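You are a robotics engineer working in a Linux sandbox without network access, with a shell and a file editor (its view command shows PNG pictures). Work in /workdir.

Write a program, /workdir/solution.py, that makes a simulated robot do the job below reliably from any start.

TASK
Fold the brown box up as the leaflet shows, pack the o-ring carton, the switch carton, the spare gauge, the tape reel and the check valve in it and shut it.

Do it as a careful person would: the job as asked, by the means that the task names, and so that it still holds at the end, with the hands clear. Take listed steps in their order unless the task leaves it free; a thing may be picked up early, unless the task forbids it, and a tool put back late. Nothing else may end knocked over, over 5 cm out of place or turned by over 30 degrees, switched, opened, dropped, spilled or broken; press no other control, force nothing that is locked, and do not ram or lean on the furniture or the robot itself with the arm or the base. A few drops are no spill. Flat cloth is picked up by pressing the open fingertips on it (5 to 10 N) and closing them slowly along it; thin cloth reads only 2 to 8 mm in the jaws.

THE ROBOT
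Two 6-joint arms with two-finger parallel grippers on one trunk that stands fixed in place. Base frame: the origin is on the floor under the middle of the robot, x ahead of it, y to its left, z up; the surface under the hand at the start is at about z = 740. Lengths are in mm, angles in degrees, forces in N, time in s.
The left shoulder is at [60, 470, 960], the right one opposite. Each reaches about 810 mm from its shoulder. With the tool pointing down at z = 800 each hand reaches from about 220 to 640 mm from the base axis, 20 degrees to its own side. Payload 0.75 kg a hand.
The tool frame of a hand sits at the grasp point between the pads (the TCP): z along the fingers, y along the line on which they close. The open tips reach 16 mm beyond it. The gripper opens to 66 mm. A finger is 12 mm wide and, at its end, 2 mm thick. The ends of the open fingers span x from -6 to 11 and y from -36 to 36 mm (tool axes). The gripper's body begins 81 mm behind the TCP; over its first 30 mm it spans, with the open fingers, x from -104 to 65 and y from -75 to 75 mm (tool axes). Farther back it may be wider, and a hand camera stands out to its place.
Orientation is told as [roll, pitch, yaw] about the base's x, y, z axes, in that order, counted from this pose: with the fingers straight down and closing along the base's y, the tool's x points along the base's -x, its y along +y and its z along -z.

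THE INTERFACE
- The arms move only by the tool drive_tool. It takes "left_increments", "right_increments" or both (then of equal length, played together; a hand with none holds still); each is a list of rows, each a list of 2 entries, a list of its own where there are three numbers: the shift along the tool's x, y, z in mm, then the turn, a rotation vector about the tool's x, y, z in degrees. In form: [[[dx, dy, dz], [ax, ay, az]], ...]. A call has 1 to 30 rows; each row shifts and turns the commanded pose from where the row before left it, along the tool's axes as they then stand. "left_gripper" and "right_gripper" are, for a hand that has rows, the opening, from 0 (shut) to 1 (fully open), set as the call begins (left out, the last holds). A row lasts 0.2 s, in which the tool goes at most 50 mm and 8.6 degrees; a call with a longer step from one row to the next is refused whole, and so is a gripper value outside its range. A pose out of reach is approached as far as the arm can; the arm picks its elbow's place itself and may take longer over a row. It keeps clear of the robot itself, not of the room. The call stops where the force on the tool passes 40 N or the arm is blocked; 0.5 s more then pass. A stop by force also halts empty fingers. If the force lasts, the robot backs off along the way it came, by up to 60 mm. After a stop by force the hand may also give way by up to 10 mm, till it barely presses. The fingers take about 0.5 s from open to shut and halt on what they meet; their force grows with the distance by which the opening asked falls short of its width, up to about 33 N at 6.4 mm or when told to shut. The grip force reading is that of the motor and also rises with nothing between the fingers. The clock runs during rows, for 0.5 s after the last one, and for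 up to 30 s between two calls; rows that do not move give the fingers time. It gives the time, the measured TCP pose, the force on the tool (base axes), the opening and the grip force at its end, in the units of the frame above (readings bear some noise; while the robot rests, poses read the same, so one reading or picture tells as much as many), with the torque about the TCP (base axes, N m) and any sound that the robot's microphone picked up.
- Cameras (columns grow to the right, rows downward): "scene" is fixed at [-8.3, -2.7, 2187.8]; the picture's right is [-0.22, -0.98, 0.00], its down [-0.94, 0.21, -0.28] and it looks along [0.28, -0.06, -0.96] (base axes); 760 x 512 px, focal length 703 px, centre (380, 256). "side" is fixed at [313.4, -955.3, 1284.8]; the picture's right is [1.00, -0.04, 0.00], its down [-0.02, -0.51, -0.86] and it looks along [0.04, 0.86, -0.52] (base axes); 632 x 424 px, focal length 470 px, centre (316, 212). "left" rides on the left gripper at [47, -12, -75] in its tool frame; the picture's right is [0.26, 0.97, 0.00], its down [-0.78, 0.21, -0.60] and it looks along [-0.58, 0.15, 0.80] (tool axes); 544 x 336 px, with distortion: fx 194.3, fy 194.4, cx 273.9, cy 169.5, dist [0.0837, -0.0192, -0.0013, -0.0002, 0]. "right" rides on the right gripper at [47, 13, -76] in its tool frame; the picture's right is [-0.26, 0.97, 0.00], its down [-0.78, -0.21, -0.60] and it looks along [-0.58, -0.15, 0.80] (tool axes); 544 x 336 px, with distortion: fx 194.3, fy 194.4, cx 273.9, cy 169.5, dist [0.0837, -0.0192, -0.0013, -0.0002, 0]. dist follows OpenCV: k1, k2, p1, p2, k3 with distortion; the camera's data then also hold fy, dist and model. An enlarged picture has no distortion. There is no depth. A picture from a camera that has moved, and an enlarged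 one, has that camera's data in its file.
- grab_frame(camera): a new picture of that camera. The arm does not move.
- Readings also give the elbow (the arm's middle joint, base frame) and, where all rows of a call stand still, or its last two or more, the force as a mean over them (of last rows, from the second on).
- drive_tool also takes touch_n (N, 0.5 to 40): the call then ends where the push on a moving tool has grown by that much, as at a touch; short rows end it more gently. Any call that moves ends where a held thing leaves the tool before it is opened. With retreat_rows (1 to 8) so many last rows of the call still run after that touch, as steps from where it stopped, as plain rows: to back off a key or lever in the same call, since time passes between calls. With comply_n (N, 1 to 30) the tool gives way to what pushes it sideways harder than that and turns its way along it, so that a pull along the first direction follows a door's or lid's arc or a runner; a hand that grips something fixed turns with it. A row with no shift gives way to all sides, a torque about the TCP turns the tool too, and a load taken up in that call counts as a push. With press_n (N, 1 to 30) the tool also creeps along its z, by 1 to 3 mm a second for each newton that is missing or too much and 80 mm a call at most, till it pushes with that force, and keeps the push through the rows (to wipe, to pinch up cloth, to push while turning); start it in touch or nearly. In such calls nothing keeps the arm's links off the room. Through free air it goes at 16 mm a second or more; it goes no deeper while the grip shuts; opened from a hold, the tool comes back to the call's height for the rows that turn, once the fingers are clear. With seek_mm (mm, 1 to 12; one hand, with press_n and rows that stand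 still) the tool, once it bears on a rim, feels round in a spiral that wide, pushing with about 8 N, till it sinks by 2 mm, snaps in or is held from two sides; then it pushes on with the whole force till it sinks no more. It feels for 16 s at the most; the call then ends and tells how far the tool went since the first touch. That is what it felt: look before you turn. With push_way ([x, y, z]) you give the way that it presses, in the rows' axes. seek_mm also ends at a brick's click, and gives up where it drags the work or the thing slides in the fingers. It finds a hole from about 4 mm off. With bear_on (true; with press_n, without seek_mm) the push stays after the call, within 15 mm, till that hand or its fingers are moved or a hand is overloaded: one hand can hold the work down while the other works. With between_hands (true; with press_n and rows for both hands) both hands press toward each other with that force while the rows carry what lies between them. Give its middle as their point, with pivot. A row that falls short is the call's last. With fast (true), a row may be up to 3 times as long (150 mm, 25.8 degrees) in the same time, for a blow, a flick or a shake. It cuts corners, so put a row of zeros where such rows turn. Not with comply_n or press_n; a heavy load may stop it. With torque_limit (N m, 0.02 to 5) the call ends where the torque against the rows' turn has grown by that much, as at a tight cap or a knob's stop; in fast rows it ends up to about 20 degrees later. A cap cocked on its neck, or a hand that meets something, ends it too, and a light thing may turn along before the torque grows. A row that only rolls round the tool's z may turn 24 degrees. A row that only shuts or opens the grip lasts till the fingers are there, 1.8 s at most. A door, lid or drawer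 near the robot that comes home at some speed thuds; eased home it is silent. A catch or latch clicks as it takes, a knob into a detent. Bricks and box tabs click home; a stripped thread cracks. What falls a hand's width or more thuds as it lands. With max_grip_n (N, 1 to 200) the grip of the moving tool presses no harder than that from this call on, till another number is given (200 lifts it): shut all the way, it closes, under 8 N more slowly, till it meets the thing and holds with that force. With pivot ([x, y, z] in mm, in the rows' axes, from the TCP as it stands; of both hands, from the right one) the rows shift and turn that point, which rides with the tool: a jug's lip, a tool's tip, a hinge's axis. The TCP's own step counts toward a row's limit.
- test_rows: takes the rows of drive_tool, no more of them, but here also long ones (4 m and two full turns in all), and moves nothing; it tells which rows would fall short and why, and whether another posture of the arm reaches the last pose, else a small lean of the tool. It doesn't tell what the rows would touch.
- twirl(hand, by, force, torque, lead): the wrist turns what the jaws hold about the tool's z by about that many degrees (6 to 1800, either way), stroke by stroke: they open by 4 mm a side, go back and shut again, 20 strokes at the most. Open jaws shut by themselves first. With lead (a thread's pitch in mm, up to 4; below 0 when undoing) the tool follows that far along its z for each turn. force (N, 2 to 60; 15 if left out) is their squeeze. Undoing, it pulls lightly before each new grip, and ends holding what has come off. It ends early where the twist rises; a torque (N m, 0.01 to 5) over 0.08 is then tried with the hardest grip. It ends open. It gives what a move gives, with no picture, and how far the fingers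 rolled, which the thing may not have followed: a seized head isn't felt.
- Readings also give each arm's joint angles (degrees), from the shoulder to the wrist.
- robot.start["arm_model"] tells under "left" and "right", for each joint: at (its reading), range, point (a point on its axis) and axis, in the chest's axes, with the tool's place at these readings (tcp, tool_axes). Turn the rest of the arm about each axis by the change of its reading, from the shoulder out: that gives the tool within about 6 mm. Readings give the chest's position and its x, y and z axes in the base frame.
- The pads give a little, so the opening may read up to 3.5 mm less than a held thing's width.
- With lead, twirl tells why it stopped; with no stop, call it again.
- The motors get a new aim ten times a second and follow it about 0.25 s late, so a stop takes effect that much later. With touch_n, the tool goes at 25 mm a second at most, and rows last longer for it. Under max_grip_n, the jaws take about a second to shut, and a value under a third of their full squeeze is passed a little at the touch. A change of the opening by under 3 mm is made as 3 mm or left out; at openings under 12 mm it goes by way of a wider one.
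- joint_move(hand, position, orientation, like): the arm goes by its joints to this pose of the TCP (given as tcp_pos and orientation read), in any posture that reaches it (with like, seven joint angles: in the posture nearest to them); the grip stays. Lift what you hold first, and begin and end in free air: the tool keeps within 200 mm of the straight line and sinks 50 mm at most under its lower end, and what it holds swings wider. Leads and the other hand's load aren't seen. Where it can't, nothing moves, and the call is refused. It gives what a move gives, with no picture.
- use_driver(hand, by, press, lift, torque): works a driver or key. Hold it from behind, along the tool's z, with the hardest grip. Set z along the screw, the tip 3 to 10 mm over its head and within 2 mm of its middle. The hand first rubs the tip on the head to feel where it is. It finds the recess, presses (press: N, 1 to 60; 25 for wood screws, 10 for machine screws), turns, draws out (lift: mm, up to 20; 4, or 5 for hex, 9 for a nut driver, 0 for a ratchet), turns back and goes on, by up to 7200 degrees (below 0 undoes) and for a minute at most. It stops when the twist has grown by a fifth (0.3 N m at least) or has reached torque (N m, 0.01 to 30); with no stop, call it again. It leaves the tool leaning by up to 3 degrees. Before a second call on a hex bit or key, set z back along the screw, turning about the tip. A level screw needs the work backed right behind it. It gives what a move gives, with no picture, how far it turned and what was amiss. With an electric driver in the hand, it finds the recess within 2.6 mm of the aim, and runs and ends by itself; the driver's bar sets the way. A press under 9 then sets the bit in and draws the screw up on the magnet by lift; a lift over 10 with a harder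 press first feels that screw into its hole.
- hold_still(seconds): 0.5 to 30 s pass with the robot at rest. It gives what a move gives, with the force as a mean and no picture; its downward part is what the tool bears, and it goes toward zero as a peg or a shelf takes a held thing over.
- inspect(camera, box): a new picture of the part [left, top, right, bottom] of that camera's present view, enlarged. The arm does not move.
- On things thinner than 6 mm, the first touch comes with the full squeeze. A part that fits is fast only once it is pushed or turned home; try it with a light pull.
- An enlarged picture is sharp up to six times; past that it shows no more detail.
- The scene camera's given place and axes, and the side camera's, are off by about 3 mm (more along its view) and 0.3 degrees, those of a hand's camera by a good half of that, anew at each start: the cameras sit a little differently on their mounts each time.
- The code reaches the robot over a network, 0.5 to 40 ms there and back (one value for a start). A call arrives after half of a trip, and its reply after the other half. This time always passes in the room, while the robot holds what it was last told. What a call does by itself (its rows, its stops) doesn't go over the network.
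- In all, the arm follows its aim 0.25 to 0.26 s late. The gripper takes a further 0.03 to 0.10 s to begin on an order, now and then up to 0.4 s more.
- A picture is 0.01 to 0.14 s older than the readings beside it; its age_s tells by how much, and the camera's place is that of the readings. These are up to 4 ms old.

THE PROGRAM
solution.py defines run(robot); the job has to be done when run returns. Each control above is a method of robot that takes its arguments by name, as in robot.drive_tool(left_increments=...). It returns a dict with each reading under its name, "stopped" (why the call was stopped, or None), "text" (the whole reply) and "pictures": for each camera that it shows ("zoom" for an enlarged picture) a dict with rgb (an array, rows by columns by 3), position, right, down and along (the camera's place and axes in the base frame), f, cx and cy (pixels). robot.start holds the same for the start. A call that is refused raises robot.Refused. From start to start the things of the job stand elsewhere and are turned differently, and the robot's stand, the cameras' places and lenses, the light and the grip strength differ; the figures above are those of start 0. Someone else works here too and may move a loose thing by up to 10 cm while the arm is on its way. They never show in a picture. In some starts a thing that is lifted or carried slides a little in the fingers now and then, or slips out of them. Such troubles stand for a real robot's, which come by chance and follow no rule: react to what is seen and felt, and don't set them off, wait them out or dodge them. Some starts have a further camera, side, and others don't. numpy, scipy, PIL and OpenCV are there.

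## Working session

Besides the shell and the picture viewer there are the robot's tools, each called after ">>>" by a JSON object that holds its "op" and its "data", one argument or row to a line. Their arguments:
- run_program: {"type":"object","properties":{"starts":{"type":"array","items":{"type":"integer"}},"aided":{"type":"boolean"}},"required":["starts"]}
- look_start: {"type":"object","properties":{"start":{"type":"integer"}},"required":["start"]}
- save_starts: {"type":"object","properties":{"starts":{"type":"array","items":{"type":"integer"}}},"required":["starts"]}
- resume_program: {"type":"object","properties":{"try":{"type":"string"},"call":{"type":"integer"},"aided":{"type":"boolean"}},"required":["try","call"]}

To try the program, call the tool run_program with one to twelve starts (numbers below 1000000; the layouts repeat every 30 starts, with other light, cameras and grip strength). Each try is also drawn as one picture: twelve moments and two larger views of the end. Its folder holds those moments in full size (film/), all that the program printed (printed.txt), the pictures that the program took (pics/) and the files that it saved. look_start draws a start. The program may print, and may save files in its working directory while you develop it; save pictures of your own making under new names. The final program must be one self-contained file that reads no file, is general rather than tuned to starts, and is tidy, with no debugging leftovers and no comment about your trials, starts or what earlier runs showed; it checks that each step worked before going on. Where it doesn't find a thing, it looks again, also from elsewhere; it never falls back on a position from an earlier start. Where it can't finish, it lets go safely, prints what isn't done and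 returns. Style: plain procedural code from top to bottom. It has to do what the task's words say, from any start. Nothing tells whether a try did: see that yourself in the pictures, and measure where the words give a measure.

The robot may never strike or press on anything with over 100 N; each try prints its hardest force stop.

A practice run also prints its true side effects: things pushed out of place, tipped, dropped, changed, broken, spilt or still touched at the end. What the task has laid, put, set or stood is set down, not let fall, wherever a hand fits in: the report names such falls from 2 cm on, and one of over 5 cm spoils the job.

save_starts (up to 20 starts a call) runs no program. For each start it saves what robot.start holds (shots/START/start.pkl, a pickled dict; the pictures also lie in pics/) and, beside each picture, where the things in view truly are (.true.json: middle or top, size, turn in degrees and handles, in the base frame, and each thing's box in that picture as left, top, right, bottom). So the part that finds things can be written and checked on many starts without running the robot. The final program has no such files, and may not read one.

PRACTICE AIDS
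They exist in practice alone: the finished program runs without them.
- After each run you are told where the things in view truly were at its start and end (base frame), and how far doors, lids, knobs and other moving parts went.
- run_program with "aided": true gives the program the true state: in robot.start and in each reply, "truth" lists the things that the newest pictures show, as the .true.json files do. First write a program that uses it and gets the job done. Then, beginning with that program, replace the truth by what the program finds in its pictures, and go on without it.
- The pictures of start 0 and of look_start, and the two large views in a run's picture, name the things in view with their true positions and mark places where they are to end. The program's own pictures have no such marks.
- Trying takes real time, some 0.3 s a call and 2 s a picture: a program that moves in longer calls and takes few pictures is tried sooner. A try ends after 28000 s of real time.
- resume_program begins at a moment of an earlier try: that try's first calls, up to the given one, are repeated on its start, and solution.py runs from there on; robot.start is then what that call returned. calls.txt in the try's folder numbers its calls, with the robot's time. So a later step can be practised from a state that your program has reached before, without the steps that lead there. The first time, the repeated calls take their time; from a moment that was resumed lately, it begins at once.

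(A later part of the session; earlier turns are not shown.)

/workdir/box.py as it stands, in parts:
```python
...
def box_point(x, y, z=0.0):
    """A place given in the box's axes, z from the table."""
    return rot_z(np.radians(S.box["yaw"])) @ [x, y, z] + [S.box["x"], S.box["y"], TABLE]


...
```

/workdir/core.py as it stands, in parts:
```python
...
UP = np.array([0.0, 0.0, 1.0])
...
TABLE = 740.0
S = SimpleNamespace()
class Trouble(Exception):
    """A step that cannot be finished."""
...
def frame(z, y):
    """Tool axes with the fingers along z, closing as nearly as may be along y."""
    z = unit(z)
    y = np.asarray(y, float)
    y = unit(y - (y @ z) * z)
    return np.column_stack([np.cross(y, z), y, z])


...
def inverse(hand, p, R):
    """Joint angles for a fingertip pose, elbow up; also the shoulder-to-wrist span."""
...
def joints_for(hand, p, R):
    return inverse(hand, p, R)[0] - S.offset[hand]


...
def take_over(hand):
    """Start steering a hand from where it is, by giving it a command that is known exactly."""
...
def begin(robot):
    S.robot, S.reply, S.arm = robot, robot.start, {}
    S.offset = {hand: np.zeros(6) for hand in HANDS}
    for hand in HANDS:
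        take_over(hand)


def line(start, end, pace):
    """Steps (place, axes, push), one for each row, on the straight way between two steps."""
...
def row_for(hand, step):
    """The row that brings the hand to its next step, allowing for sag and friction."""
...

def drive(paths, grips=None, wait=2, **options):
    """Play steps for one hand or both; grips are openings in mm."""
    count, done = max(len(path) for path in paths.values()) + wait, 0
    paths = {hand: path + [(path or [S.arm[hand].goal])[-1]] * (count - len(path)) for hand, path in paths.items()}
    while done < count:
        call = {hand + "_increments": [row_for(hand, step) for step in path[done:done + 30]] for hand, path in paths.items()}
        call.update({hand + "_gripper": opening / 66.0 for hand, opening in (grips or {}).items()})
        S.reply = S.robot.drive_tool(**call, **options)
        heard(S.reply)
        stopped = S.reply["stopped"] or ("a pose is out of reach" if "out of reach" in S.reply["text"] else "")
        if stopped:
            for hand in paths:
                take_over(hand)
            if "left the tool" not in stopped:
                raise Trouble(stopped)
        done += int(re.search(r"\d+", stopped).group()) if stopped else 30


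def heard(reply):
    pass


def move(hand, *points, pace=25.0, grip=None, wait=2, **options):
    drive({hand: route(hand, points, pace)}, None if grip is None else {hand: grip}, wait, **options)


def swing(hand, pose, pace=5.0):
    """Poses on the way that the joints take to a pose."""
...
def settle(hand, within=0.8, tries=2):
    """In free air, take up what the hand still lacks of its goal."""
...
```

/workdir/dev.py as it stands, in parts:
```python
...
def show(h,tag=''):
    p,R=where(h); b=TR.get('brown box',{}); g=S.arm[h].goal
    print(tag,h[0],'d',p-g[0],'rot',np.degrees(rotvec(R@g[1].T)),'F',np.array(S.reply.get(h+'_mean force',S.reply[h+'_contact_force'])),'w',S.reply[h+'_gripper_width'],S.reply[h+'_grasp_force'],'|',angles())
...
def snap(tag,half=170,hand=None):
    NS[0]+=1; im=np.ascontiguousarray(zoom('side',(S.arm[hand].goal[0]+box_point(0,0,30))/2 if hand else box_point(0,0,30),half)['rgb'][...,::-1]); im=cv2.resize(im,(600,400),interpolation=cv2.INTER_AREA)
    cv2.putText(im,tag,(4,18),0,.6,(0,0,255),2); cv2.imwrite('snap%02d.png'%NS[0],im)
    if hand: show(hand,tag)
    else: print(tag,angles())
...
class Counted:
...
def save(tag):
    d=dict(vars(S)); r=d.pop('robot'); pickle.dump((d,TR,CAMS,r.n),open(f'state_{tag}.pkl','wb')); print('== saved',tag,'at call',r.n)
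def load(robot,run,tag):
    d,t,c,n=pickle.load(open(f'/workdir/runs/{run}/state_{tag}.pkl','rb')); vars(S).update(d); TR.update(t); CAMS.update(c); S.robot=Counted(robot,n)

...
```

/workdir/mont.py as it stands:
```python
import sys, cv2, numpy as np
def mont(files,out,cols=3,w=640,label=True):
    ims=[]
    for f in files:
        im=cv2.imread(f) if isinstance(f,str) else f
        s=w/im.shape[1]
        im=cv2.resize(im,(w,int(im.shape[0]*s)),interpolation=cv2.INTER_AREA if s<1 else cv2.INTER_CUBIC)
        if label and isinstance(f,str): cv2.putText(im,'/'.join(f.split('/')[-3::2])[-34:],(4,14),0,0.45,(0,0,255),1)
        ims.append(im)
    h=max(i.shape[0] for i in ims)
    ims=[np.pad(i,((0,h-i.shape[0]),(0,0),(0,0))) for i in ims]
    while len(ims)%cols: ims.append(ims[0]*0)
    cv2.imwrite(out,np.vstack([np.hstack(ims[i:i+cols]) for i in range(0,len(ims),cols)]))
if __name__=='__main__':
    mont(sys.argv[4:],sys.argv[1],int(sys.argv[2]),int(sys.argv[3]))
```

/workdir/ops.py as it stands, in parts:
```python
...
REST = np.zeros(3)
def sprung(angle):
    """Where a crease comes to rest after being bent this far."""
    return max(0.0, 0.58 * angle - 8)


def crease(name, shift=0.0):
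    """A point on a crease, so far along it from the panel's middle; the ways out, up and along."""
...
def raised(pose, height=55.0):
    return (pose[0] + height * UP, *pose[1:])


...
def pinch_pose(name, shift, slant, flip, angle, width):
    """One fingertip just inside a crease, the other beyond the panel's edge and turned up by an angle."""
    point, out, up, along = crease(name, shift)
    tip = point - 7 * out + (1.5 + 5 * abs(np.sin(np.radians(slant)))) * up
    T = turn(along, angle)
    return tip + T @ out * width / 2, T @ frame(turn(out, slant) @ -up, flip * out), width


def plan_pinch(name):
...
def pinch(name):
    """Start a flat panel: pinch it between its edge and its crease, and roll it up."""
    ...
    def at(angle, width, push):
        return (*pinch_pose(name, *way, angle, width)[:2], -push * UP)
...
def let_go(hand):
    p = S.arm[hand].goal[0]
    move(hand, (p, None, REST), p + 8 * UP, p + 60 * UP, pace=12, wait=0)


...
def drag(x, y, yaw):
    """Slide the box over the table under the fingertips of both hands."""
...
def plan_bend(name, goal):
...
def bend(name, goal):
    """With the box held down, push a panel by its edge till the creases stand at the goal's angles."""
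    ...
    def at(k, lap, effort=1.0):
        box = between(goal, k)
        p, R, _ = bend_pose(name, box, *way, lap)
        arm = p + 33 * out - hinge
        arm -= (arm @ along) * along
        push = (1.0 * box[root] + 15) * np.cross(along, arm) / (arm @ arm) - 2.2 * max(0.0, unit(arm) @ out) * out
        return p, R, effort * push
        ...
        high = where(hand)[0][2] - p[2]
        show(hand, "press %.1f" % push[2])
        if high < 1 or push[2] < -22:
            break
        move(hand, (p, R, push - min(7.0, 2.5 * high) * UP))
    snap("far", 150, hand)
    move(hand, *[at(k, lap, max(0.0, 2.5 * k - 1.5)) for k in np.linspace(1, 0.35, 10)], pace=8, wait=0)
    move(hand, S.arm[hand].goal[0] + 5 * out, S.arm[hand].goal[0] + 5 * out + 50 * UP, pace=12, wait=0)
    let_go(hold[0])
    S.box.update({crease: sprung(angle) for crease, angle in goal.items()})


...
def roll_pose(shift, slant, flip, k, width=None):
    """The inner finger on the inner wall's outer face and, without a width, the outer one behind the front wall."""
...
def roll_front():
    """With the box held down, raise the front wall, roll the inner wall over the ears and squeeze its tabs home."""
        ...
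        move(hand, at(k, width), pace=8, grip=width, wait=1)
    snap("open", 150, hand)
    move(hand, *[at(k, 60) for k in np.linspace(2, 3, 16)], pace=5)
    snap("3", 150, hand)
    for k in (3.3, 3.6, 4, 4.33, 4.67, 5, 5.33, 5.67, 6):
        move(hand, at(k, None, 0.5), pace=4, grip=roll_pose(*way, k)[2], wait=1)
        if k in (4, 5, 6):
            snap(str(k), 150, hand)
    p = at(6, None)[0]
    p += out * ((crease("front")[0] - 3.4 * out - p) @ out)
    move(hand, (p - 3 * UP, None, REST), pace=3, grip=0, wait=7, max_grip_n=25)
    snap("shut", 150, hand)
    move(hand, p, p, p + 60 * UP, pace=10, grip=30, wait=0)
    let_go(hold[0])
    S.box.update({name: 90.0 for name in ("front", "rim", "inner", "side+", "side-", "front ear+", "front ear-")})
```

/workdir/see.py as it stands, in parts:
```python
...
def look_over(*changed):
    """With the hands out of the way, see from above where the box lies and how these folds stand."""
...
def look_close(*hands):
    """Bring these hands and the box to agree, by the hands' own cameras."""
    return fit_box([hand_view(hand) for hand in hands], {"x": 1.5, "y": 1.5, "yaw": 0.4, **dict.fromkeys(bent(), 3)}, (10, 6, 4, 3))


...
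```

View /workdir/v/a.png

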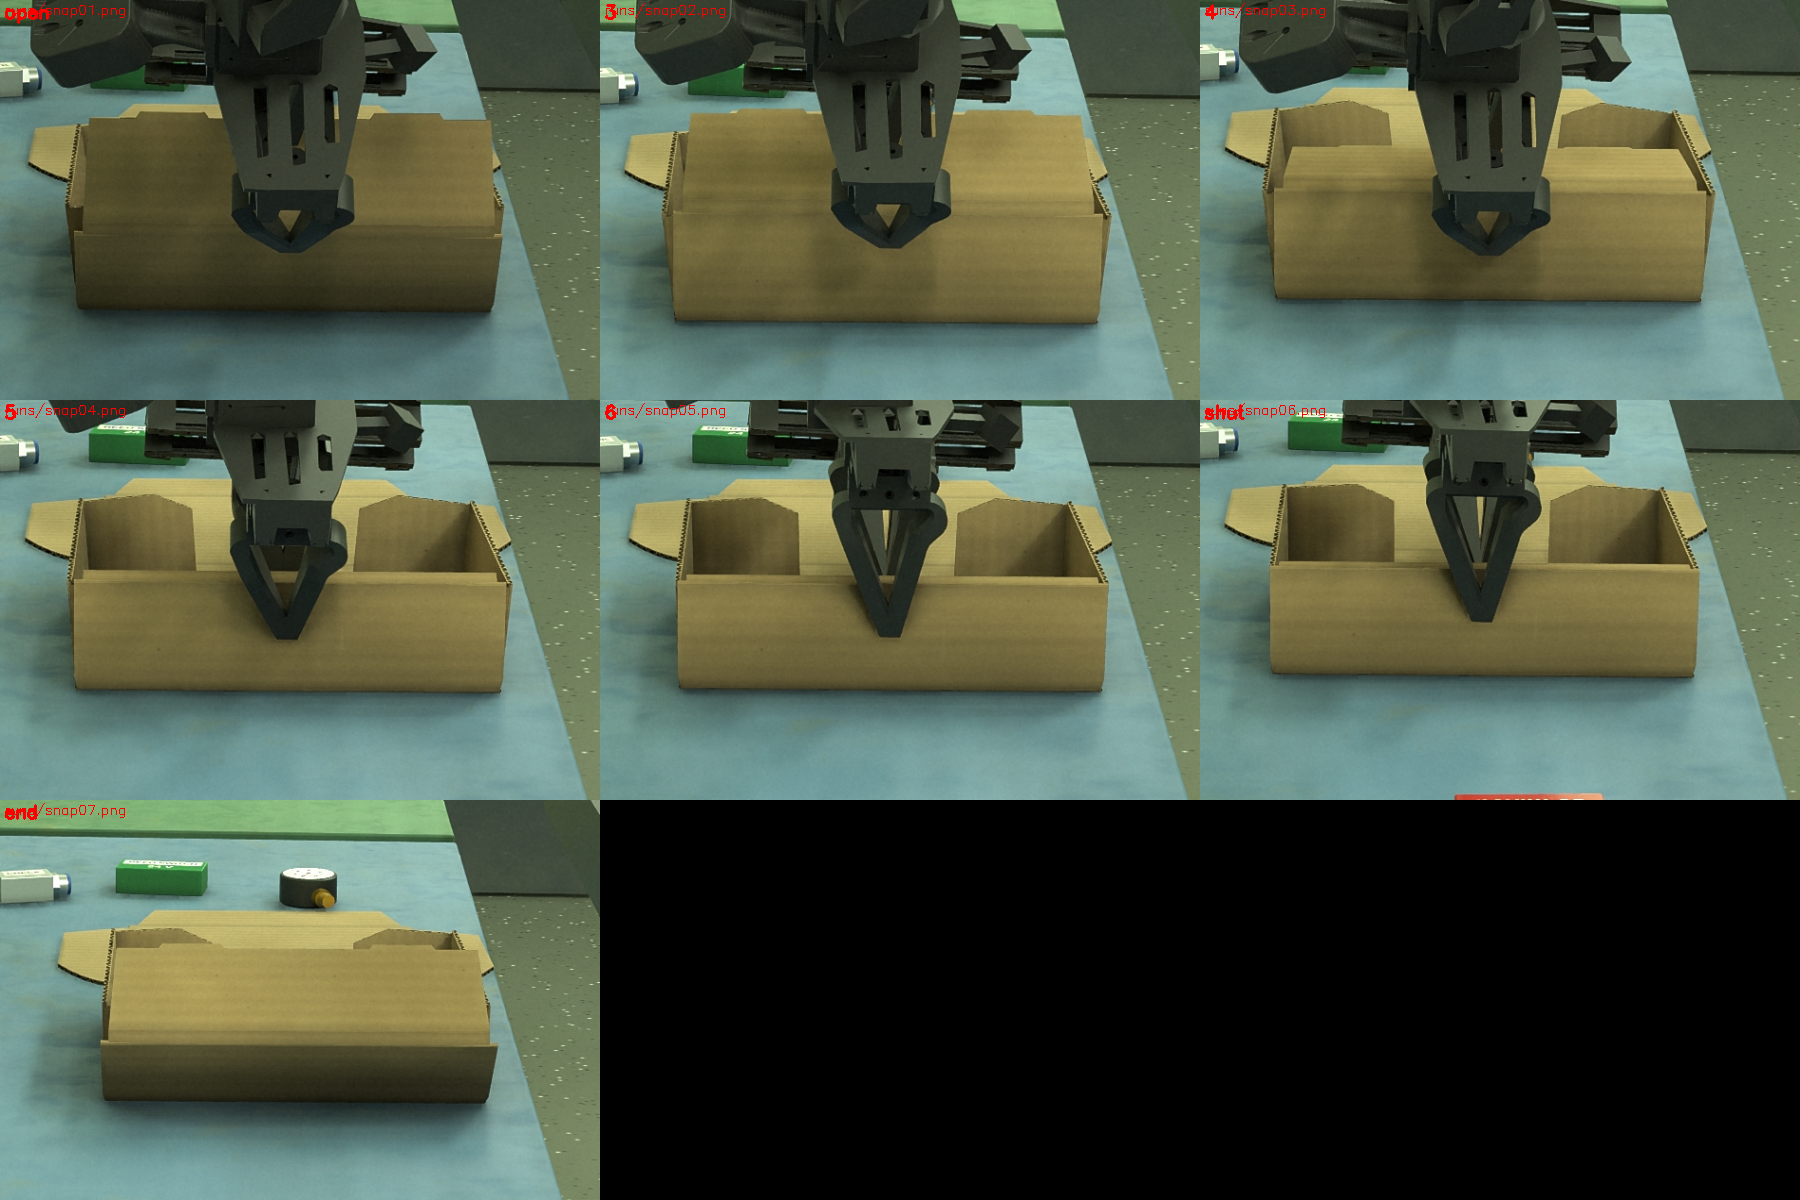

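```bash
cd /workdir; python3 - <<'E'
s=open('core.py').read()
old=s[s.index('def drive('):s.index('def heard(')]
new='''def drive(paths, grips=None, wait=2, **options):
    """Play steps for one hand or both; grips are openings in mm."""
    count, done, losses = max(len(path) for path in paths.values()) + wait, 0, 0
    paths = {hand: path + [(path or [S.arm[hand].goal])[-1]] * (count - len(path)) for hand, path in paths.items()}
    while done < count:
        call = {hand + "_increments": [row_for(hand, step) for step in path[done:done + 30]] for hand, path in paths.items()}
        call.update({hand + "_gripper": opening / 66.0 for hand, opening in (grips or {}).items()})
        S.reply = S.robot.drive_tool(**call, **options)
        heard(S.reply)
        S.clicks += "click" in S.reply["text"]
        stopped = S.reply["stopped"] or ("a pose is out of reach" if "out of reach" in S.reply["text"] else "")
        if not stopped:
            done += 30
            continue
        for hand in paths:
            take_over(hand)
        losses += 1
        if "left the tool" not in stopped or losses > 4:
            raise Trouble(stopped)
        done = max(0, min(done + int(re.search(r"\\d+", stopped).group()) - 1, count - 3))
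        for hand, path in paths.items():
            path[done:done] = line(S.arm[hand].goal, path[done], 25.0)[:-1]
        count = max(len(path) for path in paths.values())
        paths = {hand: path + path[-1:] * (count - len(path)) for hand, path in paths.items()}


'''
s=s.replace(old,new).replace('S.robot, S.reply, S.arm = robot, robot.start, {}','S.robot, S.reply, S.arm, S.clicks = robot, robot.start, {}, 0')
open('core.py','w').write(s)
s=open('dev.py').read()
s=s.replace("S.robot=Counted(robot,n)","S.robot=Counted(robot,n); S.clicks=0")
open('dev.py','w').write(s)
s=open('ops.py').read()
old=s[s.index('    p = at(6, None)[0]\n'):s.index('    let_go(hold[0])\n    S.box.update({name: 90.0')]
new='''    p, R, _ = at(6, None)
    p[2] = TABLE + 8
    move(hand, (p + 2 * out, R, -3 * UP), pace=4, grip=roll_pose(*way, 6)[2] + 8)
    snap("low", 150, hand)
    p += out * ((crease("front")[0] - 3.4 * out - p) @ out)
    move(hand, (p, None, REST), pace=3, grip=0, wait=7, max_grip_n=200)
    snap("shut", 150, hand)
    move(hand, p, p, p + 60 * UP, pace=10, grip=30, wait=0)
'''
s=s.replace(old,new)
open('ops.py','w').write(s)
E
cat > solution.py <<'E'
for f in ('core','box','plan','see','ops','dev'): exec(open(f'/workdir/{f}.py').read())
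def run(robot):
    load(robot,'042_start11','inner')
    roll_front(); look_over(); snap('end')
    save('front')
E
```

```text
(no output)
```

>>> {"op": "resume_program", "data": {
  "try": "042_start11",
  "call": 230,
  "aided": true
}}

```text
start 11: the program ran to its end; ended at 653 s after 41 calls; force stops 0; side effects: none; picture: runs/045_start11/film.png
truly, at the start (base frame, mm): brown box middle [451.0, 29.0, 741.0], turned 180.0 degrees; o-ring carton middle [356.0, 317.0, 750.0], turned 5.0 degrees; brown box inside top [451.0, 27.0, 743.0], turned 180.0 degrees; switch carton middle [476.0, -413.0, 750.0], turned 175.0 degrees; spare gauge middle [365.0, -374.0, 751.0], turned -156.0 degrees; tape reel middle [500.0, 465.0, 748.0], turned 98.0 degrees; check valve middle [576.0, -376.0, 750.0], turned -162.0 degrees; brown box right front ear middle [324.0, 142.0, 741.0], turned to -0.0 degrees (shut 90.0, open 0.0); brown box right side middle [323.0, 29.0, 741.0], turned to 0.0 degrees (shut 90.0, open 0.0); brown box front wall middle [452.0, 142.0, 741.0], turned to -0.0 degrees (shut 90.0, open 0.0); brown box right back ear middle [323.0, -83.0, 741.0], turned to 0.0 degrees (shut 90.0, open 0.0); brown box right lid wing middle [333.0, -195.0, 741.0], turned to 0.0 degrees (shut 90.0, open 0.0); brown box wall top middle [452.0, 172.0, 741.0], turned to -0.0 degrees (shut 90.0, open 0.0); brown box inner wall middle [452.0, 201.0, 741.0], turned to -0.0 degrees (shut 90.0, open 0.0); brown box back wall middle [451.0, -85.0, 741.0], turned to -0.0 degrees (shut 90.0, open 0.0); brown box lid middle [450.0, -193.0, 741.0], turned to 0.0 degrees (shut 90.0, open 0.0)
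truly, at the end (base frame, mm): brown box middle [381.0, -3.0, 741.0], turned -178.0 degrees; o-ring carton middle [356.0, 317.0, 750.0], turned 5.0 degrees; brown box inside top [382.0, -4.0, 743.0], turned -178.0 degrees; switch carton middle [476.0, -413.0, 750.0], turned 175.0 degrees; spare gauge middle [365.0, -374.0, 751.0], turned -156.0 degrees; tape reel middle [500.0, 465.0, 748.0], turned 98.0 degrees; check valve middle [576.0, -376.0, 750.0], turned -162.0 degrees; brown box lid flap middle [395.0, -327.0, 742.0], turned to 0.0 degrees (shut 90.0, open 0.0); brown box right lid wing middle [274.0, -232.0, 742.0], turned to 0.1 degrees (shut 90.0, open 0.0)
truly, parts that move: brown box right front ear turns from 90 (shut) to 0 (open) degrees: -0 at the start, -0 to 100.2 on the way, 89.6 at the end; brown box right side turns from 90 (shut) to 0 (open) degrees: 0 at the start, 0 to 89.9 on the way, 89.3 at the end; brown box front wall turns from 90 (shut) to 0 (open) degrees: -0 at the start, -0.1 to 91.2 on the way, 89.6 at the end; brown box right back ear turns from 90 (shut) to 0 (open) degrees: 0 at the start, 0 to 79.6 on the way, 79.3 at the end; brown box right lid wing turns from 90 (shut) to 0 (open) degrees: 0 at the start, 0 to 0.2 on the way, 0.1 at the end; brown box wall top turns from 90 (shut) to 0 (open) degrees: -0 at the start, -0 to 96.2 on the way, 76.9 at the end; brown box inner wall turns from 90 (shut) to 0 (open) degrees: -0 at the start, -0 to 103.9 on the way, 102.1 at the end; brown box back wall turns from 90 (shut) to 0 (open) degrees: -0 at the start, -0 to 0.3 on the way, 0 at the end
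roll 11.6 left [0, 0, 1] ('right', 0, 60, 40, 45, 0)
look01 l 45 [-0.   0.2  0.   0.2  0.1  0. ] err [-2.6  2.4  0.5] S+=85(87) S-=86(85) FE+=87(81) FE-=87(81) BE+=87(80) BE-=85(81) inner=10(9)
open l d [ 3.5 -0.7  2.2] rot [-0.1 -0.3  0.3] F [-1.   2.4  2.9] w 59.9 0.0 | FE+=85 S+=85 front=59 BE+=80 rim=12 inner=26 FE-=84 S-=85 BE-=81
3 l d [ 0.8  1.2 -1. ] rot [0.4 0.1 0.3] F [-3.2  5.   4.2] w 59.9 0.1 | FE+=95 S+=85 front=91 BE+=80 rim=18 inner=31 FE-=94 S-=85 BE-=81
4 l d [ 1.7 -1.9  3.6] rot [-0.2 -0.4 -0.1] F [-2.3  1.5  5.2] w 57.0 0.6 | FE+=100 S+=84 front=91 BE+=80 rim=53 inner=33 FE-=98 S-=85 BE-=81
5 l d [ 2.3 -4.   5.6] rot [-0.6 -0.4 -0.2] F [-3.6  3.5  7.1] w 43.5 1.3 | FE+=95 S+=86 front=91 BE+=80 rim=63 inner=56 FE-=95 S-=85 BE-=81
  !! stopped in row 3 (left hand): the held thing left the tool; the commanded pose is now the measured one
  !! stopped in row 3 (left hand): the held thing left the tool; the commanded pose is now the measured one
6 l d [ 2.2 -2.8  5.9] rot [-0.7 -0.6 -0. ] F [-2.4  2.3  3.8] w 31.1 1.0 | FE+=90 S+=89 front=88 BE+=80 rim=88 inner=55 FE-=90 S-=85 BE-=81
low l d [-0.1 -2.8  2.2] rot [-0.4 -0.2 -0.2] F [ 1.1 -1.7  4. ] w 39.2 0.3 | FE+=90 S+=90 front=89 BE+=80 rim=96 inner=56 FE-=90 S-=85 BE-=80
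shut l d [ 1.7 -1.   3.4] rot [-0.6 -0.2 -0.1] F [ 1.6 -2.1 -0.9] w 8.4 33.0 | FE+=90 S+=89 front=90 BE+=79 rim=76 inner=104 FE-=90 S-=85 BE-=80
look02 s 202 [] err [-2.1  3.7  0.9] S+=87(89) S-=90(89) FE+=90(90) FE-=90(90) BE+=87(79) BE-=85(80) front=90(90) rim=90(77) inner=90(102)
look03 s 204 [] err [-1.9  3.6  0.9] S+=87(89) S-=90(89) FE+=90(90) FE-=90(90) BE+=87(79) BE-=85(80) front=90(90) rim=90(77) inner=90(102)
end FE+=90 S+=89 front=90 BE+=79 rim=77 inner=102 FE-=90 S-=89 BE-=80
== saved front at call 271
```

```bash
cd /workdir; python3 mont.py v/a.png 2 700 runs/045_start11/snap0[5678].png; tail -15 runs/045_start11/calls.txt | cut -c1-200
```

```text
257 633.6 s drive_tool
258 634.3 s joint_move
259 635.5 s drive_tool
260 635.5 s inspect
261 637.2 s drive_tool
262 637.2 s inspect
263 639.5 s drive_tool
264 639.5 s inspect
265 641.9 s drive_tool
266 644.8 s drive_tool
267 645.7 s drive_tool
268 646.6 s drive_tool
269 652.4 s drive_tool
270 652.4 s inspect
271 652.9 s inspect
```

View /workdir/v/a.png

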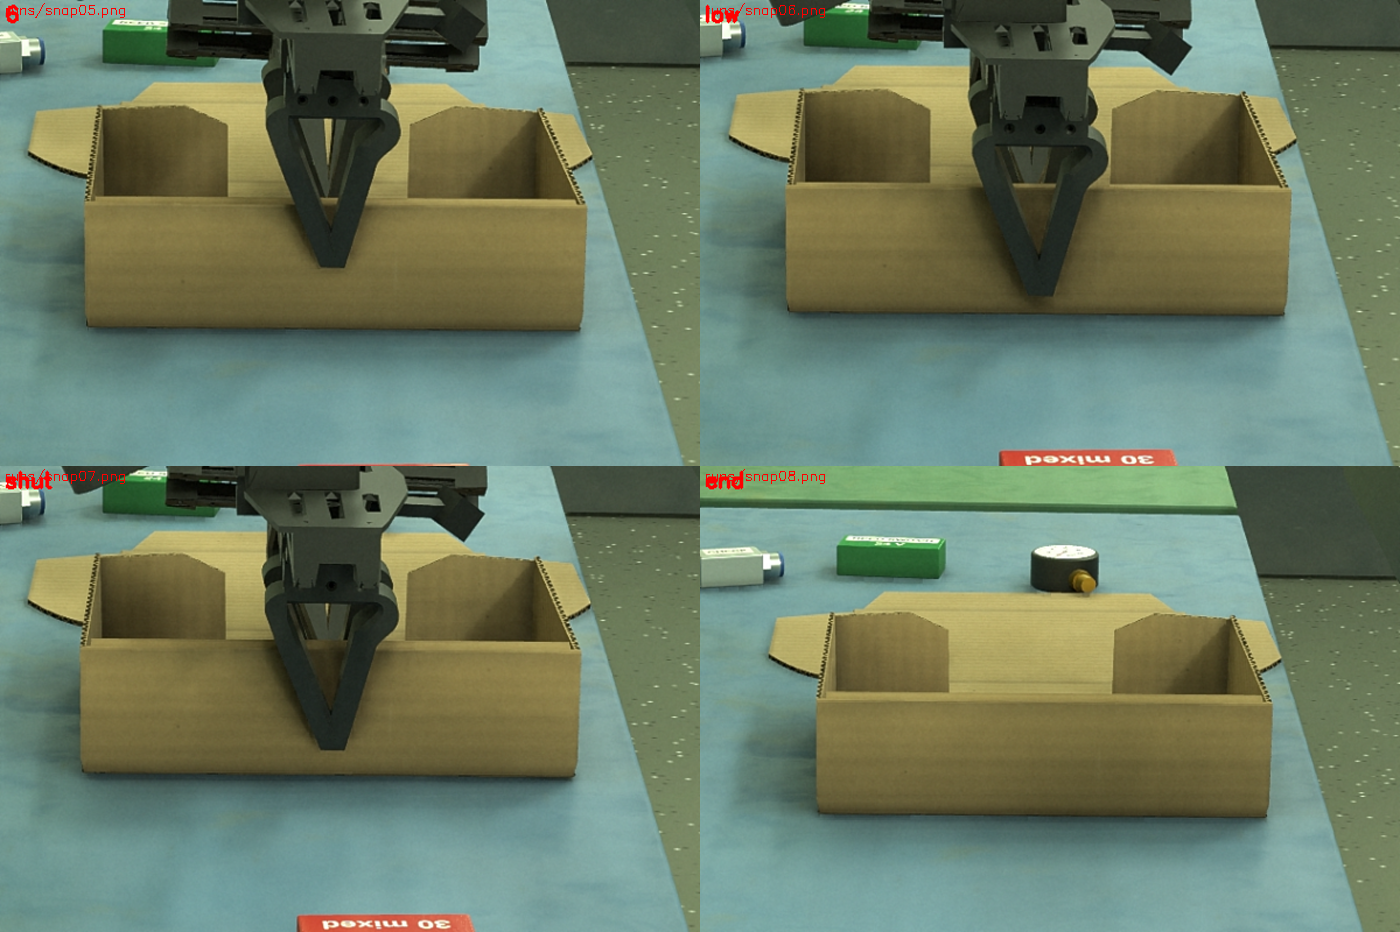

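```bash
cd /workdir; cat > solution.py <<'E'
for f in ('core','box','plan','see','ops','dev'): exec(open(f'/workdir/{f}.py').read())
def run(robot):
    load(robot,'045_start11','front')
    h='left'; out=crease('front')[1]
    R=frame(-UP,out)
    for x in (0,):
        p=box_point(x,-81.5,57)
        go({h:(p+20*UP,R,0)}); look_close(h); p=box_point(x,-81.5,57)
        move(h,p+5*UP,pace=8); settle(h); show(h,'over')
        for f in (4,8,14,20,28):
            move(h,p,(p,None,-f*UP),pace=3); show(h,'press %d'%f)
        print(S.reply['text'], S.reply.keys())
        let_go(h); show(h,'after')
    look_over(); 
    save('front')
E
```

```text
(no output)
```

>>> {"op": "resume_program", "data": {
  "try": "045_start11",
  "call": 271,
  "aided": true
}}

```text
start 11: the program ran to its end; ended at 682 s after 13 calls; force stops 0; side effects: none; picture: runs/046_start11/film.png
truly, at the start (base frame, mm): brown box middle [451.0, 29.0, 741.0], turned 180.0 degrees; o-ring carton middle [356.0, 317.0, 750.0], turned 5.0 degrees; brown box inside top [451.0, 27.0, 743.0], turned 180.0 degrees; switch carton middle [476.0, -413.0, 750.0], turned 175.0 degrees; spare gauge middle [365.0, -374.0, 751.0], turned -156.0 degrees; tape reel middle [500.0, 465.0, 748.0], turned 98.0 degrees; check valve middle [576.0, -376.0, 750.0], turned -162.0 degrees; brown box right front ear middle [324.0, 142.0, 741.0], turned to -0.0 degrees (shut 90.0, open 0.0); brown box right side middle [323.0, 29.0, 741.0], turned to 0.0 degrees (shut 90.0, open 0.0); brown box front wall middle [452.0, 142.0, 741.0], turned to -0.0 degrees (shut 90.0, open 0.0); brown box right back ear middle [323.0, -83.0, 741.0], turned to 0.0 degrees (shut 90.0, open 0.0); brown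 box right lid wing middle [333.0, -195.0, 741.0], turned to 0.0 degrees (shut 90.0, open 0.0); brown box wall top middle [452.0, 172.0, 741.0], turned to -0.0 degrees (shut 90.0, open 0.0); brown box inner wall middle [452.0, 201.0, 741.0], turned to -0.0 degrees (shut 90.0, open 0.0); brown box back wall middle [451.0, -85.0, 741.0], turned to -0.0 degrees (shut 90.0, open 0.0); brown box lid middle [450.0, -193.0, 741.0], turned to 0.0 degrees (shut 90.0, open 0.0)
truly, at the end (base frame, mm): brown box middle [381.0, -2.0, 742.0], turned -178.0 degrees; o-ring carton middle [356.0, 317.0, 750.0], turned 5.0 degrees; brown box inside top [381.0, -4.0, 743.0], turned -178.0 degrees; switch carton middle [476.0, -413.0, 750.0], turned 175.0 degrees; spare gauge middle [365.0, -374.0, 751.0], turned -156.0 degrees; tape reel middle [500.0, 465.0, 748.0], turned 98.0 degrees; check valve middle [576.0, -376.0, 750.0], turned -162.0 degrees; brown box lid flap middle [395.0, -326.0, 742.0], turned to 0.0 degrees (shut 90.0, open 0.0); brown box right lid wing middle [273.0, -231.0, 742.0], turned to 0.1 degrees (shut 90.0, open 0.0)
truly, parts that move: brown box right front ear turns from 90 (shut) to 0 (open) degrees: -0 at the start, -0 to 100.2 on the way, 89.6 at the end; brown box right side turns from 90 (shut) to 0 (open) degrees: 0 at the start, 0 to 89.9 on the way, 89.4 at the end; brown box front wall turns from 90 (shut) to 0 (open) degrees: -0 at the start, -0.1 to 91.2 on the way, 89.5 at the end; brown box right back ear turns from 90 (shut) to 0 (open) degrees: 0 at the start, 0 to 79.6 on the way, 79.2 at the end; brown box right lid wing turns from 90 (shut) to 0 (open) degrees: 0 at the start, 0 to 0.2 on the way, 0.1 at the end; brown box wall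 top turns from 90 (shut) to 0 (open) degrees: -0 at the start, -0 to 96.2 on the way, 91.6 at the end; brown box inner wall turns from 90 (shut) to 0 (open) degrees: -0 at the start, -0 to 103.9 on the way, 87.7 at the end; brown box back wall turns from 90 (shut) to 0 (open) degrees: -0 at the start, -0 to 0.3 on the way, 0 at the end
 rot [-0.1  0.  -0.1] F [ 0.8 -0.   7. ] w 0.0 24.0 | FE+=90 S+=89 front=90 BE+=79 rim=81 inner=98 FE-=90 S-=89 BE-=80
press 8 l d [-0.8  0.2 -0.9] rot [ 0.2  0.1 -0.2] F [ 0.8 -0.9 10.3] w 0.0 23.9 | FE+=90 S+=89 front=90 BE+=79 rim=81 inner=98 FE-=90 S-=89 BE-=80
press 14 l d [-0.7 -0.2 -1.4] rot [-0.  -0.2 -0.3] F [ 1.6 -2.  14.6] w 0.0 23.7 | FE+=90 S+=89 front=90 BE+=79 rim=84 inner=96 FE-=90 S-=89 BE-=80
press 20 l d [-0.7  0.1 -1.7] rot [ 0.1 -0.1 -0.3] F [ 2.5 -2.  18.2] w 0.0 24.1 | FE+=90 S+=89 front=89 BE+=79 rim=87 inner=92 FE-=90 S-=89 BE-=80
press 28 l d [-1.   0.5 -2.6] rot [ 0.2  0.1 -0.4] F [ 2.3 -2.2 25.1] w 0.0 24.3 | FE+=90 S+=89 front=89 BE+=79 rim=92 inner=88 FE-=90 S-=89 BE-=80
time_s: 671.7
left_tcp_pos: [377.4, 74.1, 810.7]
left_orientation: [-1.6, -1.2, 4.5]
left_contact_force: [1.7, -1.3, 25.1]
left_mean force: [2.28, -2.25, 25.14]
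left_moment: [-0.08, 0.09, 0.06]
left_gripper_width: 0.0
left_grasp_force: 24.3
left_joint angles: [51.3, 39.5, 0.0, 79.0, -0.1, 59.5, 55.8]
left_elbow: [208.1, 285.0, 1153.9]
right_tcp_pos: [322.5, -564.6, 1035.5]
right_orientation: [3.5, -6.5, 6.1]
right_contact_force: [0.4, -0.4, 0.8]
right_mean force: [0.74, -0.19, 0.44]
right_moment: [-0.03, -0.01, 0.05]
right_gripper_width: 0.0
right_grasp_force: 25.5
right_joint angles: [-24.3, -17.5, 0.0, 113.3, 6.4, 80.5, -31.5]
right_elbow: [29.9, -455.8, 1264.0]
left joints allow a turn about the tool's z of: [230.0, -120.0]
chest position: [-0.2, -0.0, 960.1]
chest axes: [[1.0, 0.0, 0.0002], [0.0, 1.0, 0.0001], [-0.0002, -0.0001, 1.0]] dict_keys(['stopped', 'text', 'time_s', 'left_tcp_pos', 'left_orientation', 'left_contact_force', 'left_mean force', 'left_moment', 'left_gripper_width', 'left_grasp_force', 'left_joint angles', 'left_elbow', 'right_tcp_pos', 'right_orientation', 'right_contact_force', 'right_mean force', 'right_moment', 'right_gripper_width', 'right_grasp_force', 'right_joint angles', 'right_elbow', "left joints allow a turn about the tool's z of", 'chest position', 'chest axes', 'truth', 'pictures'])
after l d [-1.  -1.  -0.3] rot [-0.2 -0.1 -0.2] F [ 0.  -0.5 -1.3] w 0.0 24.1 | FE+=90 S+=89 front=90 BE+=79 rim=92 inner=88 FE-=90 S-=89 BE-=80
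look02 s 198 [] err [-2.7  3.5  0.9] S+=87(89) S-=90(89) FE+=90(90) FE-=90(90) BE+=87(79) BE-=85(80) front=90(90) rim=90(92) inner=90(88)
look03 s 196 [] err [-2.7  3.5  0.9] S+=87(89) S-=90(89) FE+=90(90) FE-=90(90) BE+=87(79) BE-=85(80) front=90(90) rim=90(92) inner=90(88)
== saved front at call 284
```

```bash
cd /workdir
grep -c click runs/04[56]_start11/printed.txt; cat tools.py t8.py; python3 - <<'E'
import json
d=json.load(open('/workdir/boxpose.json')); print({k:[round(x) for x in v] for k,v in d.items()})
E
```

```text
runs/045_start11/printed.txt:0
runs/046_start11/printed.txt:1
for f in ('core','box','plan','see','ops','dev'): exec(open(f'/workdir/{f}.py').read())
import json,time
MOUNT={'left':(turn([-31.15,-23.97,72.4],1),np.array([44.8,-12.55,-91.6])),'right':(turn([-25.64,-33.35,100.78],1),np.array([44.6,12.25,-91.8]))}
def hand_from(h,pic):
    c=camera_of(pic); U,_,V=np.linalg.svd(c[0]@MOUNT[h][0].T); R=U@V; return c[1]-R@MOUNT[h][1],R
exec(open('/workdir/tools.py').read())
d,t,c,n=pickle.load(open('runs/040_start11/state_inner.pkl','rb')); vars(S).update(d); TR.update(t)
h,out,_,along=crease('front')
for k,w in ((1.6,0),(1.7,15),(2,60),(2.5,60),(3,60),(3.3,60),(3.6,None),(4,None),(4.33,None),(4.67,None),(5,None),(5.5,None),(6,None)):
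    p,R,w,n=roll_pose(0,0,1,k,w); f=lambda v:np.array([(v-h)@out,(v-h)[2]])
    print(k,round(w),'inner',f(p-R[:,1]*w/2),'outer',f(p+R[:,1]*w/2),'apex',f(crease.__call__('rim')[0]*0+(lambda R,t:R@[0,-139.5,-1.5]+t)(*placed(roll_state(k)[0])['front'])))
{'0': [333, 23, -176], '1': [456, 88, -177], '2': [423, 66, 145], '3': [438, 29, 164], '4': [456, -91, 13], '5': [423, -63, -19], '6': [478, 175, 162], '7': [441, -68, -3], '8': [410, 28, -167], '9': [455, 93, -174], '10': [409, 97, 158], '11': [451, 29, 180], '12': [495, 31, 170], '13': [369, 112, 176], '14': [425, 56, -167], '15': [436, 50, -164], '16': [432, 35, -172], '17': [480, 164, 178], '18': [385, 21, -160], '19': [397, 45, 150]}
```

```bash
cd /workdir; head -8 runs/046_start11/printed.txt | cut -c1-250; cat > t9.py <<'E'
exec(open('/workdir/tools.py').read())
d,t,c,n=pickle.load(open('runs/046_start11/state_front.pkl','rb')); vars(S).update(d); TR.update(t)
S.things={}
B=dict(S.box)
for x,y,yaw in ((385,0,180),(385,50,180),(385,100,180),(385,150,180),(410,100,180),(410,150,180),(385,200,180)):
    S.box={**B,'x':x,'y':y,'yaw':yaw}; r=[]; t0=time.time()
    for n,g in (('wing+',168),('wing-',168),('flap',115)):
        c,w=plan_pinch(n); S.box[n]=18
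        c2,w2,hold=plan_bend(n,{n:g}); S.box[n]=sprung(g)
        r.append('%s %.1f %s | %.1f %s %s'%(n,c,w,c2,w2,hold[1:]))
    print(x,y,yaw,round(time.time()-t0),*r,sep='\n   ')
E
python3 t9.py
```

```text
look01 l 7 [-0.  -0.1 -0.  -0.1 -0.1  0.1] err [-2.2  3.5  0.8] S+=87(89) S-=90(89) FE+=90(90) FE-=90(90) BE+=87(79) BE-=85(80) front=90(90) rim=90(77) inner=90(102)
over l d [ 0.5  0.7 -0.4] rot [-0.   0.1  0.3] F [-0.6  1.2 -0.4] w 0.0 23.7 | FE+=90 S+=89 front=90 BE+=79 rim=77 inner=102 FE-=90 S-=89 BE-=80
  !! heard: click, click
press 4 l d [-0.7 -0.4 -0.8] rot [-0.1  0.  -0.1] F [ 0.8 -0.   7. ] w 0.0 24.0 | FE+=90 S+=89 front=90 BE+=79 rim=81 inner=98 FE-=90 S-=89 BE-=80
press 8 l d [-0.8  0.2 -0.9] rot [ 0.2  0.1 -0.2] F [ 0.8 -0.9 10.3] w 0.0 23.9 | FE+=90 S+=89 front=90 BE+=79 rim=81 inner=98 FE-=90 S-=89 BE-=80
press 14 l d [-0.7 -0.2 -1.4] rot [-0.  -0.2 -0.3] F [ 1.6 -2.  14.6] w 0.0 23.7 | FE+=90 S+=89 front=90 BE+=79 rim=84 inner=96 FE-=90 S-=89 BE-=80
press 20 l d [-0.7  0.1 -1.7] rot [ 0.1 -0.1 -0.3] F [ 2.5 -2.  18.2] w 0.0 24.1 | FE+=90 S+=89 front=89 BE+=79 rim=87 inner=92 FE-=90 S-=89 BE-=80
press 28 l d [-1.   0.5 -2.6] rot [ 0.2  0.1 -0.4] F [ 2.3 -2.2 25.1] w 0.0 24.3 | FE+=90 S+=89 front=89 BE+=79 rim=92 inner=88 FE-=90 S-=89 BE-=80
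385
   0
   180
   3
   wing+ 0.3 ('right', 10, 0, 1) | 16.4 ('right', 0, 0, -1) (0, 155, -20, 45, 90)
   wing- 0.7 ('right', -10, -4, -1) | 11.4 ('right', 0, 0, -1) (60, 155, 20, 35, -90)
   flap 0.0 ('right', 0, 0, -1) | 2.1 ('right', 0, -7, -1) (0, 155, -20, 45, 90)
385
   50
   180
   4
   wing+ 0.3 ('right', 10, 0, 1) | 15.6 ('right', 0, 0, -1) (0, 155, -40, 45, -90)
   wing- 0.5 ('right', -10, 0, -1) | 1.6 ('right', 0, 0, -1) (60, 155, 20, 35, -90)
   flap 0.0 ('right', 0, 0, -1) | 1.6 ('right', 0, 0, 1) (60, 155, 20, 35, -90)
385
   100
   180
   6
   wing+ 0.3 ('right', 10, 0, 1) | 1.1 ('left', 40, 21, 1) (-60, 275, 40, 35, 0)
   wing- 0.5 ('right', 20, 0, -1) | 1.6 ('right', 0, 0, -1) (60, 155, 20, 35, -90)
   flap 0.0 ('right', 0, 0, -1) | 1.2 ('right', 0, -7, 1) (60, 155, 20, 25, -90)
385
   150
   180
   7
   wing+ 0.3 ('right', 10, 0, 1) | 1.3 ('left', 0, 21, 1) (-60, 275, 40, 45, -90)
   wing- 0.9 ('right', 45, 4, -1) | 1.5 ('right', 0, 14, -1) (60, 155, 20, 25, -90)
   flap 0.0 ('right', 0, 0, 1) | 1.3 ('right', 0, -7, 1) (60, 155, 20, 25, -90)
410
   100
   180
   6
   wing+ 0.0 ('right', 10, 0, 1) | 1.2 ('left', 40, 21, 1) (-60, 275, 40, 35, 0)
   wing- 0.8 ('right', 45, 0, -1) | 1.2 ('right', 0, 7, -1) (60, 155, 20, 35, -90)
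   flap 0.0 ('right', 0, 0, -1) | 1.2 ('right', 0, -7, 1) (60, 155, 20, 25, -90)
410
   150
   180
   7
   wing+ 0.0 ('right', -20, 0, 1) | 1.1 ('left', 40, 14, 1) (-60, 275, 40, 35, 0)
   wing- 2.3 ('right', 45, 8, -1) | 0.8 ('right', 40, 14, 1) (60, 155, 20, 15, 90)
   flap 0.1 ('right', 50, 0, -1) | 1.2 ('right', 0, -7, 1) (60, 155, -40, 25, -90)
385
   200
   180
   10
   wing+ 0.4 ('right', -45, 0, 1) | 1.2 ('left', 0, 14, 1) (-60, 275, 40, 45, 0)
   wing- 3.2 ('right', 45, 12, -1) | 0.9 ('right', 40, 14, 1) (60, 155, 20, 15, 90)
   flap 0.3 ('right', 50, 4, 1) | 1.1 ('right', 0, -7, 1) (60, 155, -40, 25, -90)
```

```bash
cd /workdir
cat > solution.py <<'E'
for f in ('core','box','plan','see','ops','dev'): exec(open(f'/workdir/{f}.py').read())
def start(n):
    for _ in range(3):
        pinch(n); look_over(n)
        if S.box[n]>9: break
def run(robot):
    load(robot,'046_start11','front')
    drag(400,110,180); look_over(); save('dragged')
    for n,g in (('wing-',170),('wing+',170),('flap',115)):
        start(n); bend(n,{n:g}); look_over(n); snap(n,250)
        save(n)
E
```

```text
(no output)
```

>>> {"op": "resume_program", "data": {
  "try": "046_start11",
  "call": 284,
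  "aided": true
}}

```text
start 11: the program crashed; ended at 716 s after 14 calls; force stops 0; side effects: none; picture: runs/047_start11/film.png
truly, at the start (base frame, mm): brown box middle [451.0, 29.0, 741.0], turned 180.0 degrees; o-ring carton middle [356.0, 317.0, 750.0], turned 5.0 degrees; brown box inside top [451.0, 27.0, 743.0], turned 180.0 degrees; switch carton middle [476.0, -413.0, 750.0], turned 175.0 degrees; spare gauge middle [365.0, -374.0, 751.0], turned -156.0 degrees; tape reel middle [500.0, 465.0, 748.0], turned 98.0 degrees; check valve middle [576.0, -376.0, 750.0], turned -162.0 degrees; brown box right front ear middle [324.0, 142.0, 741.0], turned to -0.0 degrees (shut 90.0, open 0.0); brown box right side middle [323.0, 29.0, 741.0], turned to 0.0 degrees (shut 90.0, open 0.0); brown box front wall middle [452.0, 142.0, 741.0], turned to -0.0 degrees (shut 90.0, open 0.0); brown box right back ear middle [323.0, -83.0, 741.0], turned to 0.0 degrees (shut 90.0, open 0.0); brown box right lid wing middle [333.0, -195.0, 741.0], turned to 0.0 degrees (shut 90.0, open 0.0); brown box wall top middle [452.0, 172.0, 741.0], turned to -0.0 degrees (shut 90.0, open 0.0); brown box inner wall middle [452.0, 201.0, 741.0], turned to -0.0 degrees (shut 90.0, open 0.0); brown box back wall middle [451.0, -85.0, 741.0], turned to -0.0 degrees (shut 90.0, open 0.0); brown box lid middle [450.0, -193.0, 741.0], turned to 0.0 degrees (shut 90.0, open 0.0)
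truly, at the end (base frame, mm): brown box middle [409.0, 119.0, 741.0], turned -177.0 degrees; o-ring carton middle [356.0, 317.0, 750.0], turned 5.0 degrees; brown box inside top [409.0, 118.0, 743.0], turned -177.0 degrees; switch carton middle [476.0, -413.0, 750.0], turned 175.0 degrees; spare gauge middle [365.0, -374.0, 751.0], turned -156.0 degrees; tape reel middle [500.0, 465.0, 748.0], turned 98.0 degrees; check valve middle [576.0, -376.0, 750.0], turned -162.0 degrees; brown box left lid wing middle [537.0, -100.0, 742.0], turned to 0.2 degrees (shut 90.0, open 0.0); brown box lid middle [419.0, -102.0, 742.0], turned to -0.0 degrees (shut 90.0, open 0.0); brown box lid flap middle [424.0, -205.0, 742.0], turned to 0.0 degrees (shut 90.0, open 0.0); brown box left back ear middle [486.0, 34.0, 768.0], turned to 80.1 degrees (shut 90.0, open 0.0); brown box back wall middle [414.0, 6.0, 742.0], turned to 0.0 degrees (shut 90.0, open 0.0); brown box left side middle [511.0, 124.0, 768.0], turned to 89.4 degrees (shut 90.0, open 0.0); brown box right lid wing middle [302.0, -111.0, 742.0], turned to 0.1 degrees (shut 90.0, open 0.0); brown box right back ear middle [340.0, 27.0, 768.0], turned to 79.2 degrees (shut 90.0, open 0.0); box leaflet middle [762.0, 67.0, 873.0], turned -107.0 degrees
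truly, parts that move: brown box right front ear turns from 90 (shut) to 0 (open) degrees: -0 at the start, -0 to -0 on the way, -0 at the end; brown box right side turns from 90 (shut) to 0 (open) degrees: 0 at the start, 0 to 89.4 on the way, 89.4 at the end; brown box front wall turns from 90 (shut) to 0 (open) degrees: -0 at the start, -0 to 89.6 on the way, 89.5 at the end; brown box right back ear turns from 90 (shut) to 0 (open) degrees: 0 at the start, 0 to 79.3 on the way, 79.2 at the end; brown box right lid wing turns from 90 (shut) to 0 (open) degrees: 0 at the start, 0 to 0.1 on the way, 0.1 at the end; brown box wall top turns from 90 (shut) to 0 (open) degrees: -0 at the start, -0 to 91.6 on the way, 91.6 at the end; brown box inner wall turns from 90 (shut) to 0 (open) degrees: -0 at the start, -0 to 102.1 on the way, 87.7 at the end; brown box back wall turns from 90 (shut) to 0 (open) degrees: -0 at the start, -1.6 to -0 on the way, 0 at the end
drag {'x': 400, 'y': 110, 'yaw': np.float64(180.0)} {'left': ('left', 0, -30, -40, 25, -90), 'right': ('right', 0, 190, -20, 15, -90)}
look01 s 203 [] err [-3.4  3.4  0. ] S+=87(89) S-=90(89) FE+=90(90) FE-=90(90) BE+=87(79) BE-=85(80) front=90(90) rim=90(92) inner=90(88)
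look02 s 204 [] err [-3.3  3.4  0. ] S+=87(89) S-=90(89) FE+=90(90) FE-=90(90) BE+=87(79) BE-=85(80) front=90(90) rim=90(92) inner=90(88)
== saved dragged at call 293
pinch wing- 2.78 right [45, 4, -1]
look03 r 53 [-0.  -0.1  0.  -0.   0.2  0.1] err [-3.1  3.8  0.2] S+=87(89) S-=90(89) FE+=90(90) FE-=90(90) BE+=87(79) BE-=85(80) front=90(90) rim=90(92) inner=90(88)
Traceback (most recent call last):
  File "solution.py", line 10, in run
    start(n); bend(n,{n:g}); look_over(n); snap(n,250)
    ~~~~~^^^
  File "solution.py", line 4, in start
    pinch(n); look_over(n)
    ~~~~~^^^
  File "<string>", line 73, in pinch
  File "<string>", line 231, in settle
  File "<string>", line 187, in drive
  File "<string>", line 58, in f
Refused: row 1 steps farther than a row can; nothing moved
```

```bash
cd /workdir; python3 mont.py v/a.png 2 700 runs/047_start11/look03.jpg $(ls runs/047_start11/film/* | tail -2); tail -8 runs/047_start11/calls.txt; cat > t9.py <<'E'
exec(open('/workdir/tools.py').read())
d,t,c,n=pickle.load(open('runs/047_start11/state_dragged.pkl','rb')); vars(S).update(d); TR.update(t)
print(S.box, S.offset)
way=(45,4,-1); flat=pinch_pose('wing-',*way,-2.6,66); P=[raised(flat,70),raised(flat,30),flat]+[pinch_pose('wing-',*way,a,55) for a in (21,42)]
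print(why('right',P))
for p,R,w in P: print(p,inverse('right',p,R),joints_for('right',p,R))
E
python3 t9.py
```

```text
290 699.4 s drive_tool
291 700.5 s drive_tool
292 706.4 s drive_tool
293 706.4 s inspect
294 713.7 s drive_tool
295 714.4 s drive_tool
296 714.4 s grab_frame
297 716.4 s drive_tool
{'side+': np.float64(87.4179470819457), 'side-': np.float64(90.42051561875749), 'front ear+': np.float64(90.0), 'front ear-': np.float64(90.0), 'back ear+': np.float64(86.98900974010574), 'back ear-': np.float64(84.90330673463097), 'front': np.float64(90.13404429220036), 'rim': np.float64(90.02931978933962), 'inner': np.float64(90.0), 'back': 0.0, 'lid': 0.0, 'wing+': 0.0, 'wing-': 0.0, 'flap': 0.0, 'x': np.float64(405.720392921457), 'y': np.float64(122.43878198722715), 'yaw': np.float64(183.01194774145387)} {'left': array([-0.5, -0. ,  0.1, -0.1,  1.9, -2.4]), 'right': array([ 0.2, -0.2,  0.3,  1.1, -1.1, -3.1])}
span 593 lift 66 pitch 23..85 r4 -74..5 r6 -61..15 jump 60 plat 182 tab 27
[ 542.4 -135.5  811.9] (array([ 33.2,  60.5,  35. ,   4.8,  84.7, -60.2]), np.float64(592.7898613582067)) [ 33.   60.7  34.7   3.7  85.9 -57.1]
[ 542.4 -135.5  771.9] (array([ 33.2,  63. ,  37.8,   4.8,  79.5, -60.6]), np.float64(589.5910251427546)) [ 33.   63.2  37.5   3.7  80.6 -57.5]
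[ 542.4 -135.5  741.9] (array([ 33.2,  65.6,  38.3,   4.9,  76.3, -60.9]), np.float64(588.965953879115)) [ 33.   65.8  38.    3.8  77.5 -57.8]
[ 535.1 -135.9  753.2] (array([ 38.5,  47. ,  76.7, -14.3,  37.6, -45.3]), np.float64(509.63611448731353)) [ 38.3  47.2  76.3 -15.5  38.7 -42.2]
[ 529.9 -136.2  761.7] (array([ 43.9,  42.6,  94.1, -74.3,  23.5,  14.7]), np.float64(454.3428879865674)) [ 43.6  42.9  93.7 -75.4  24.6  17.9]
```

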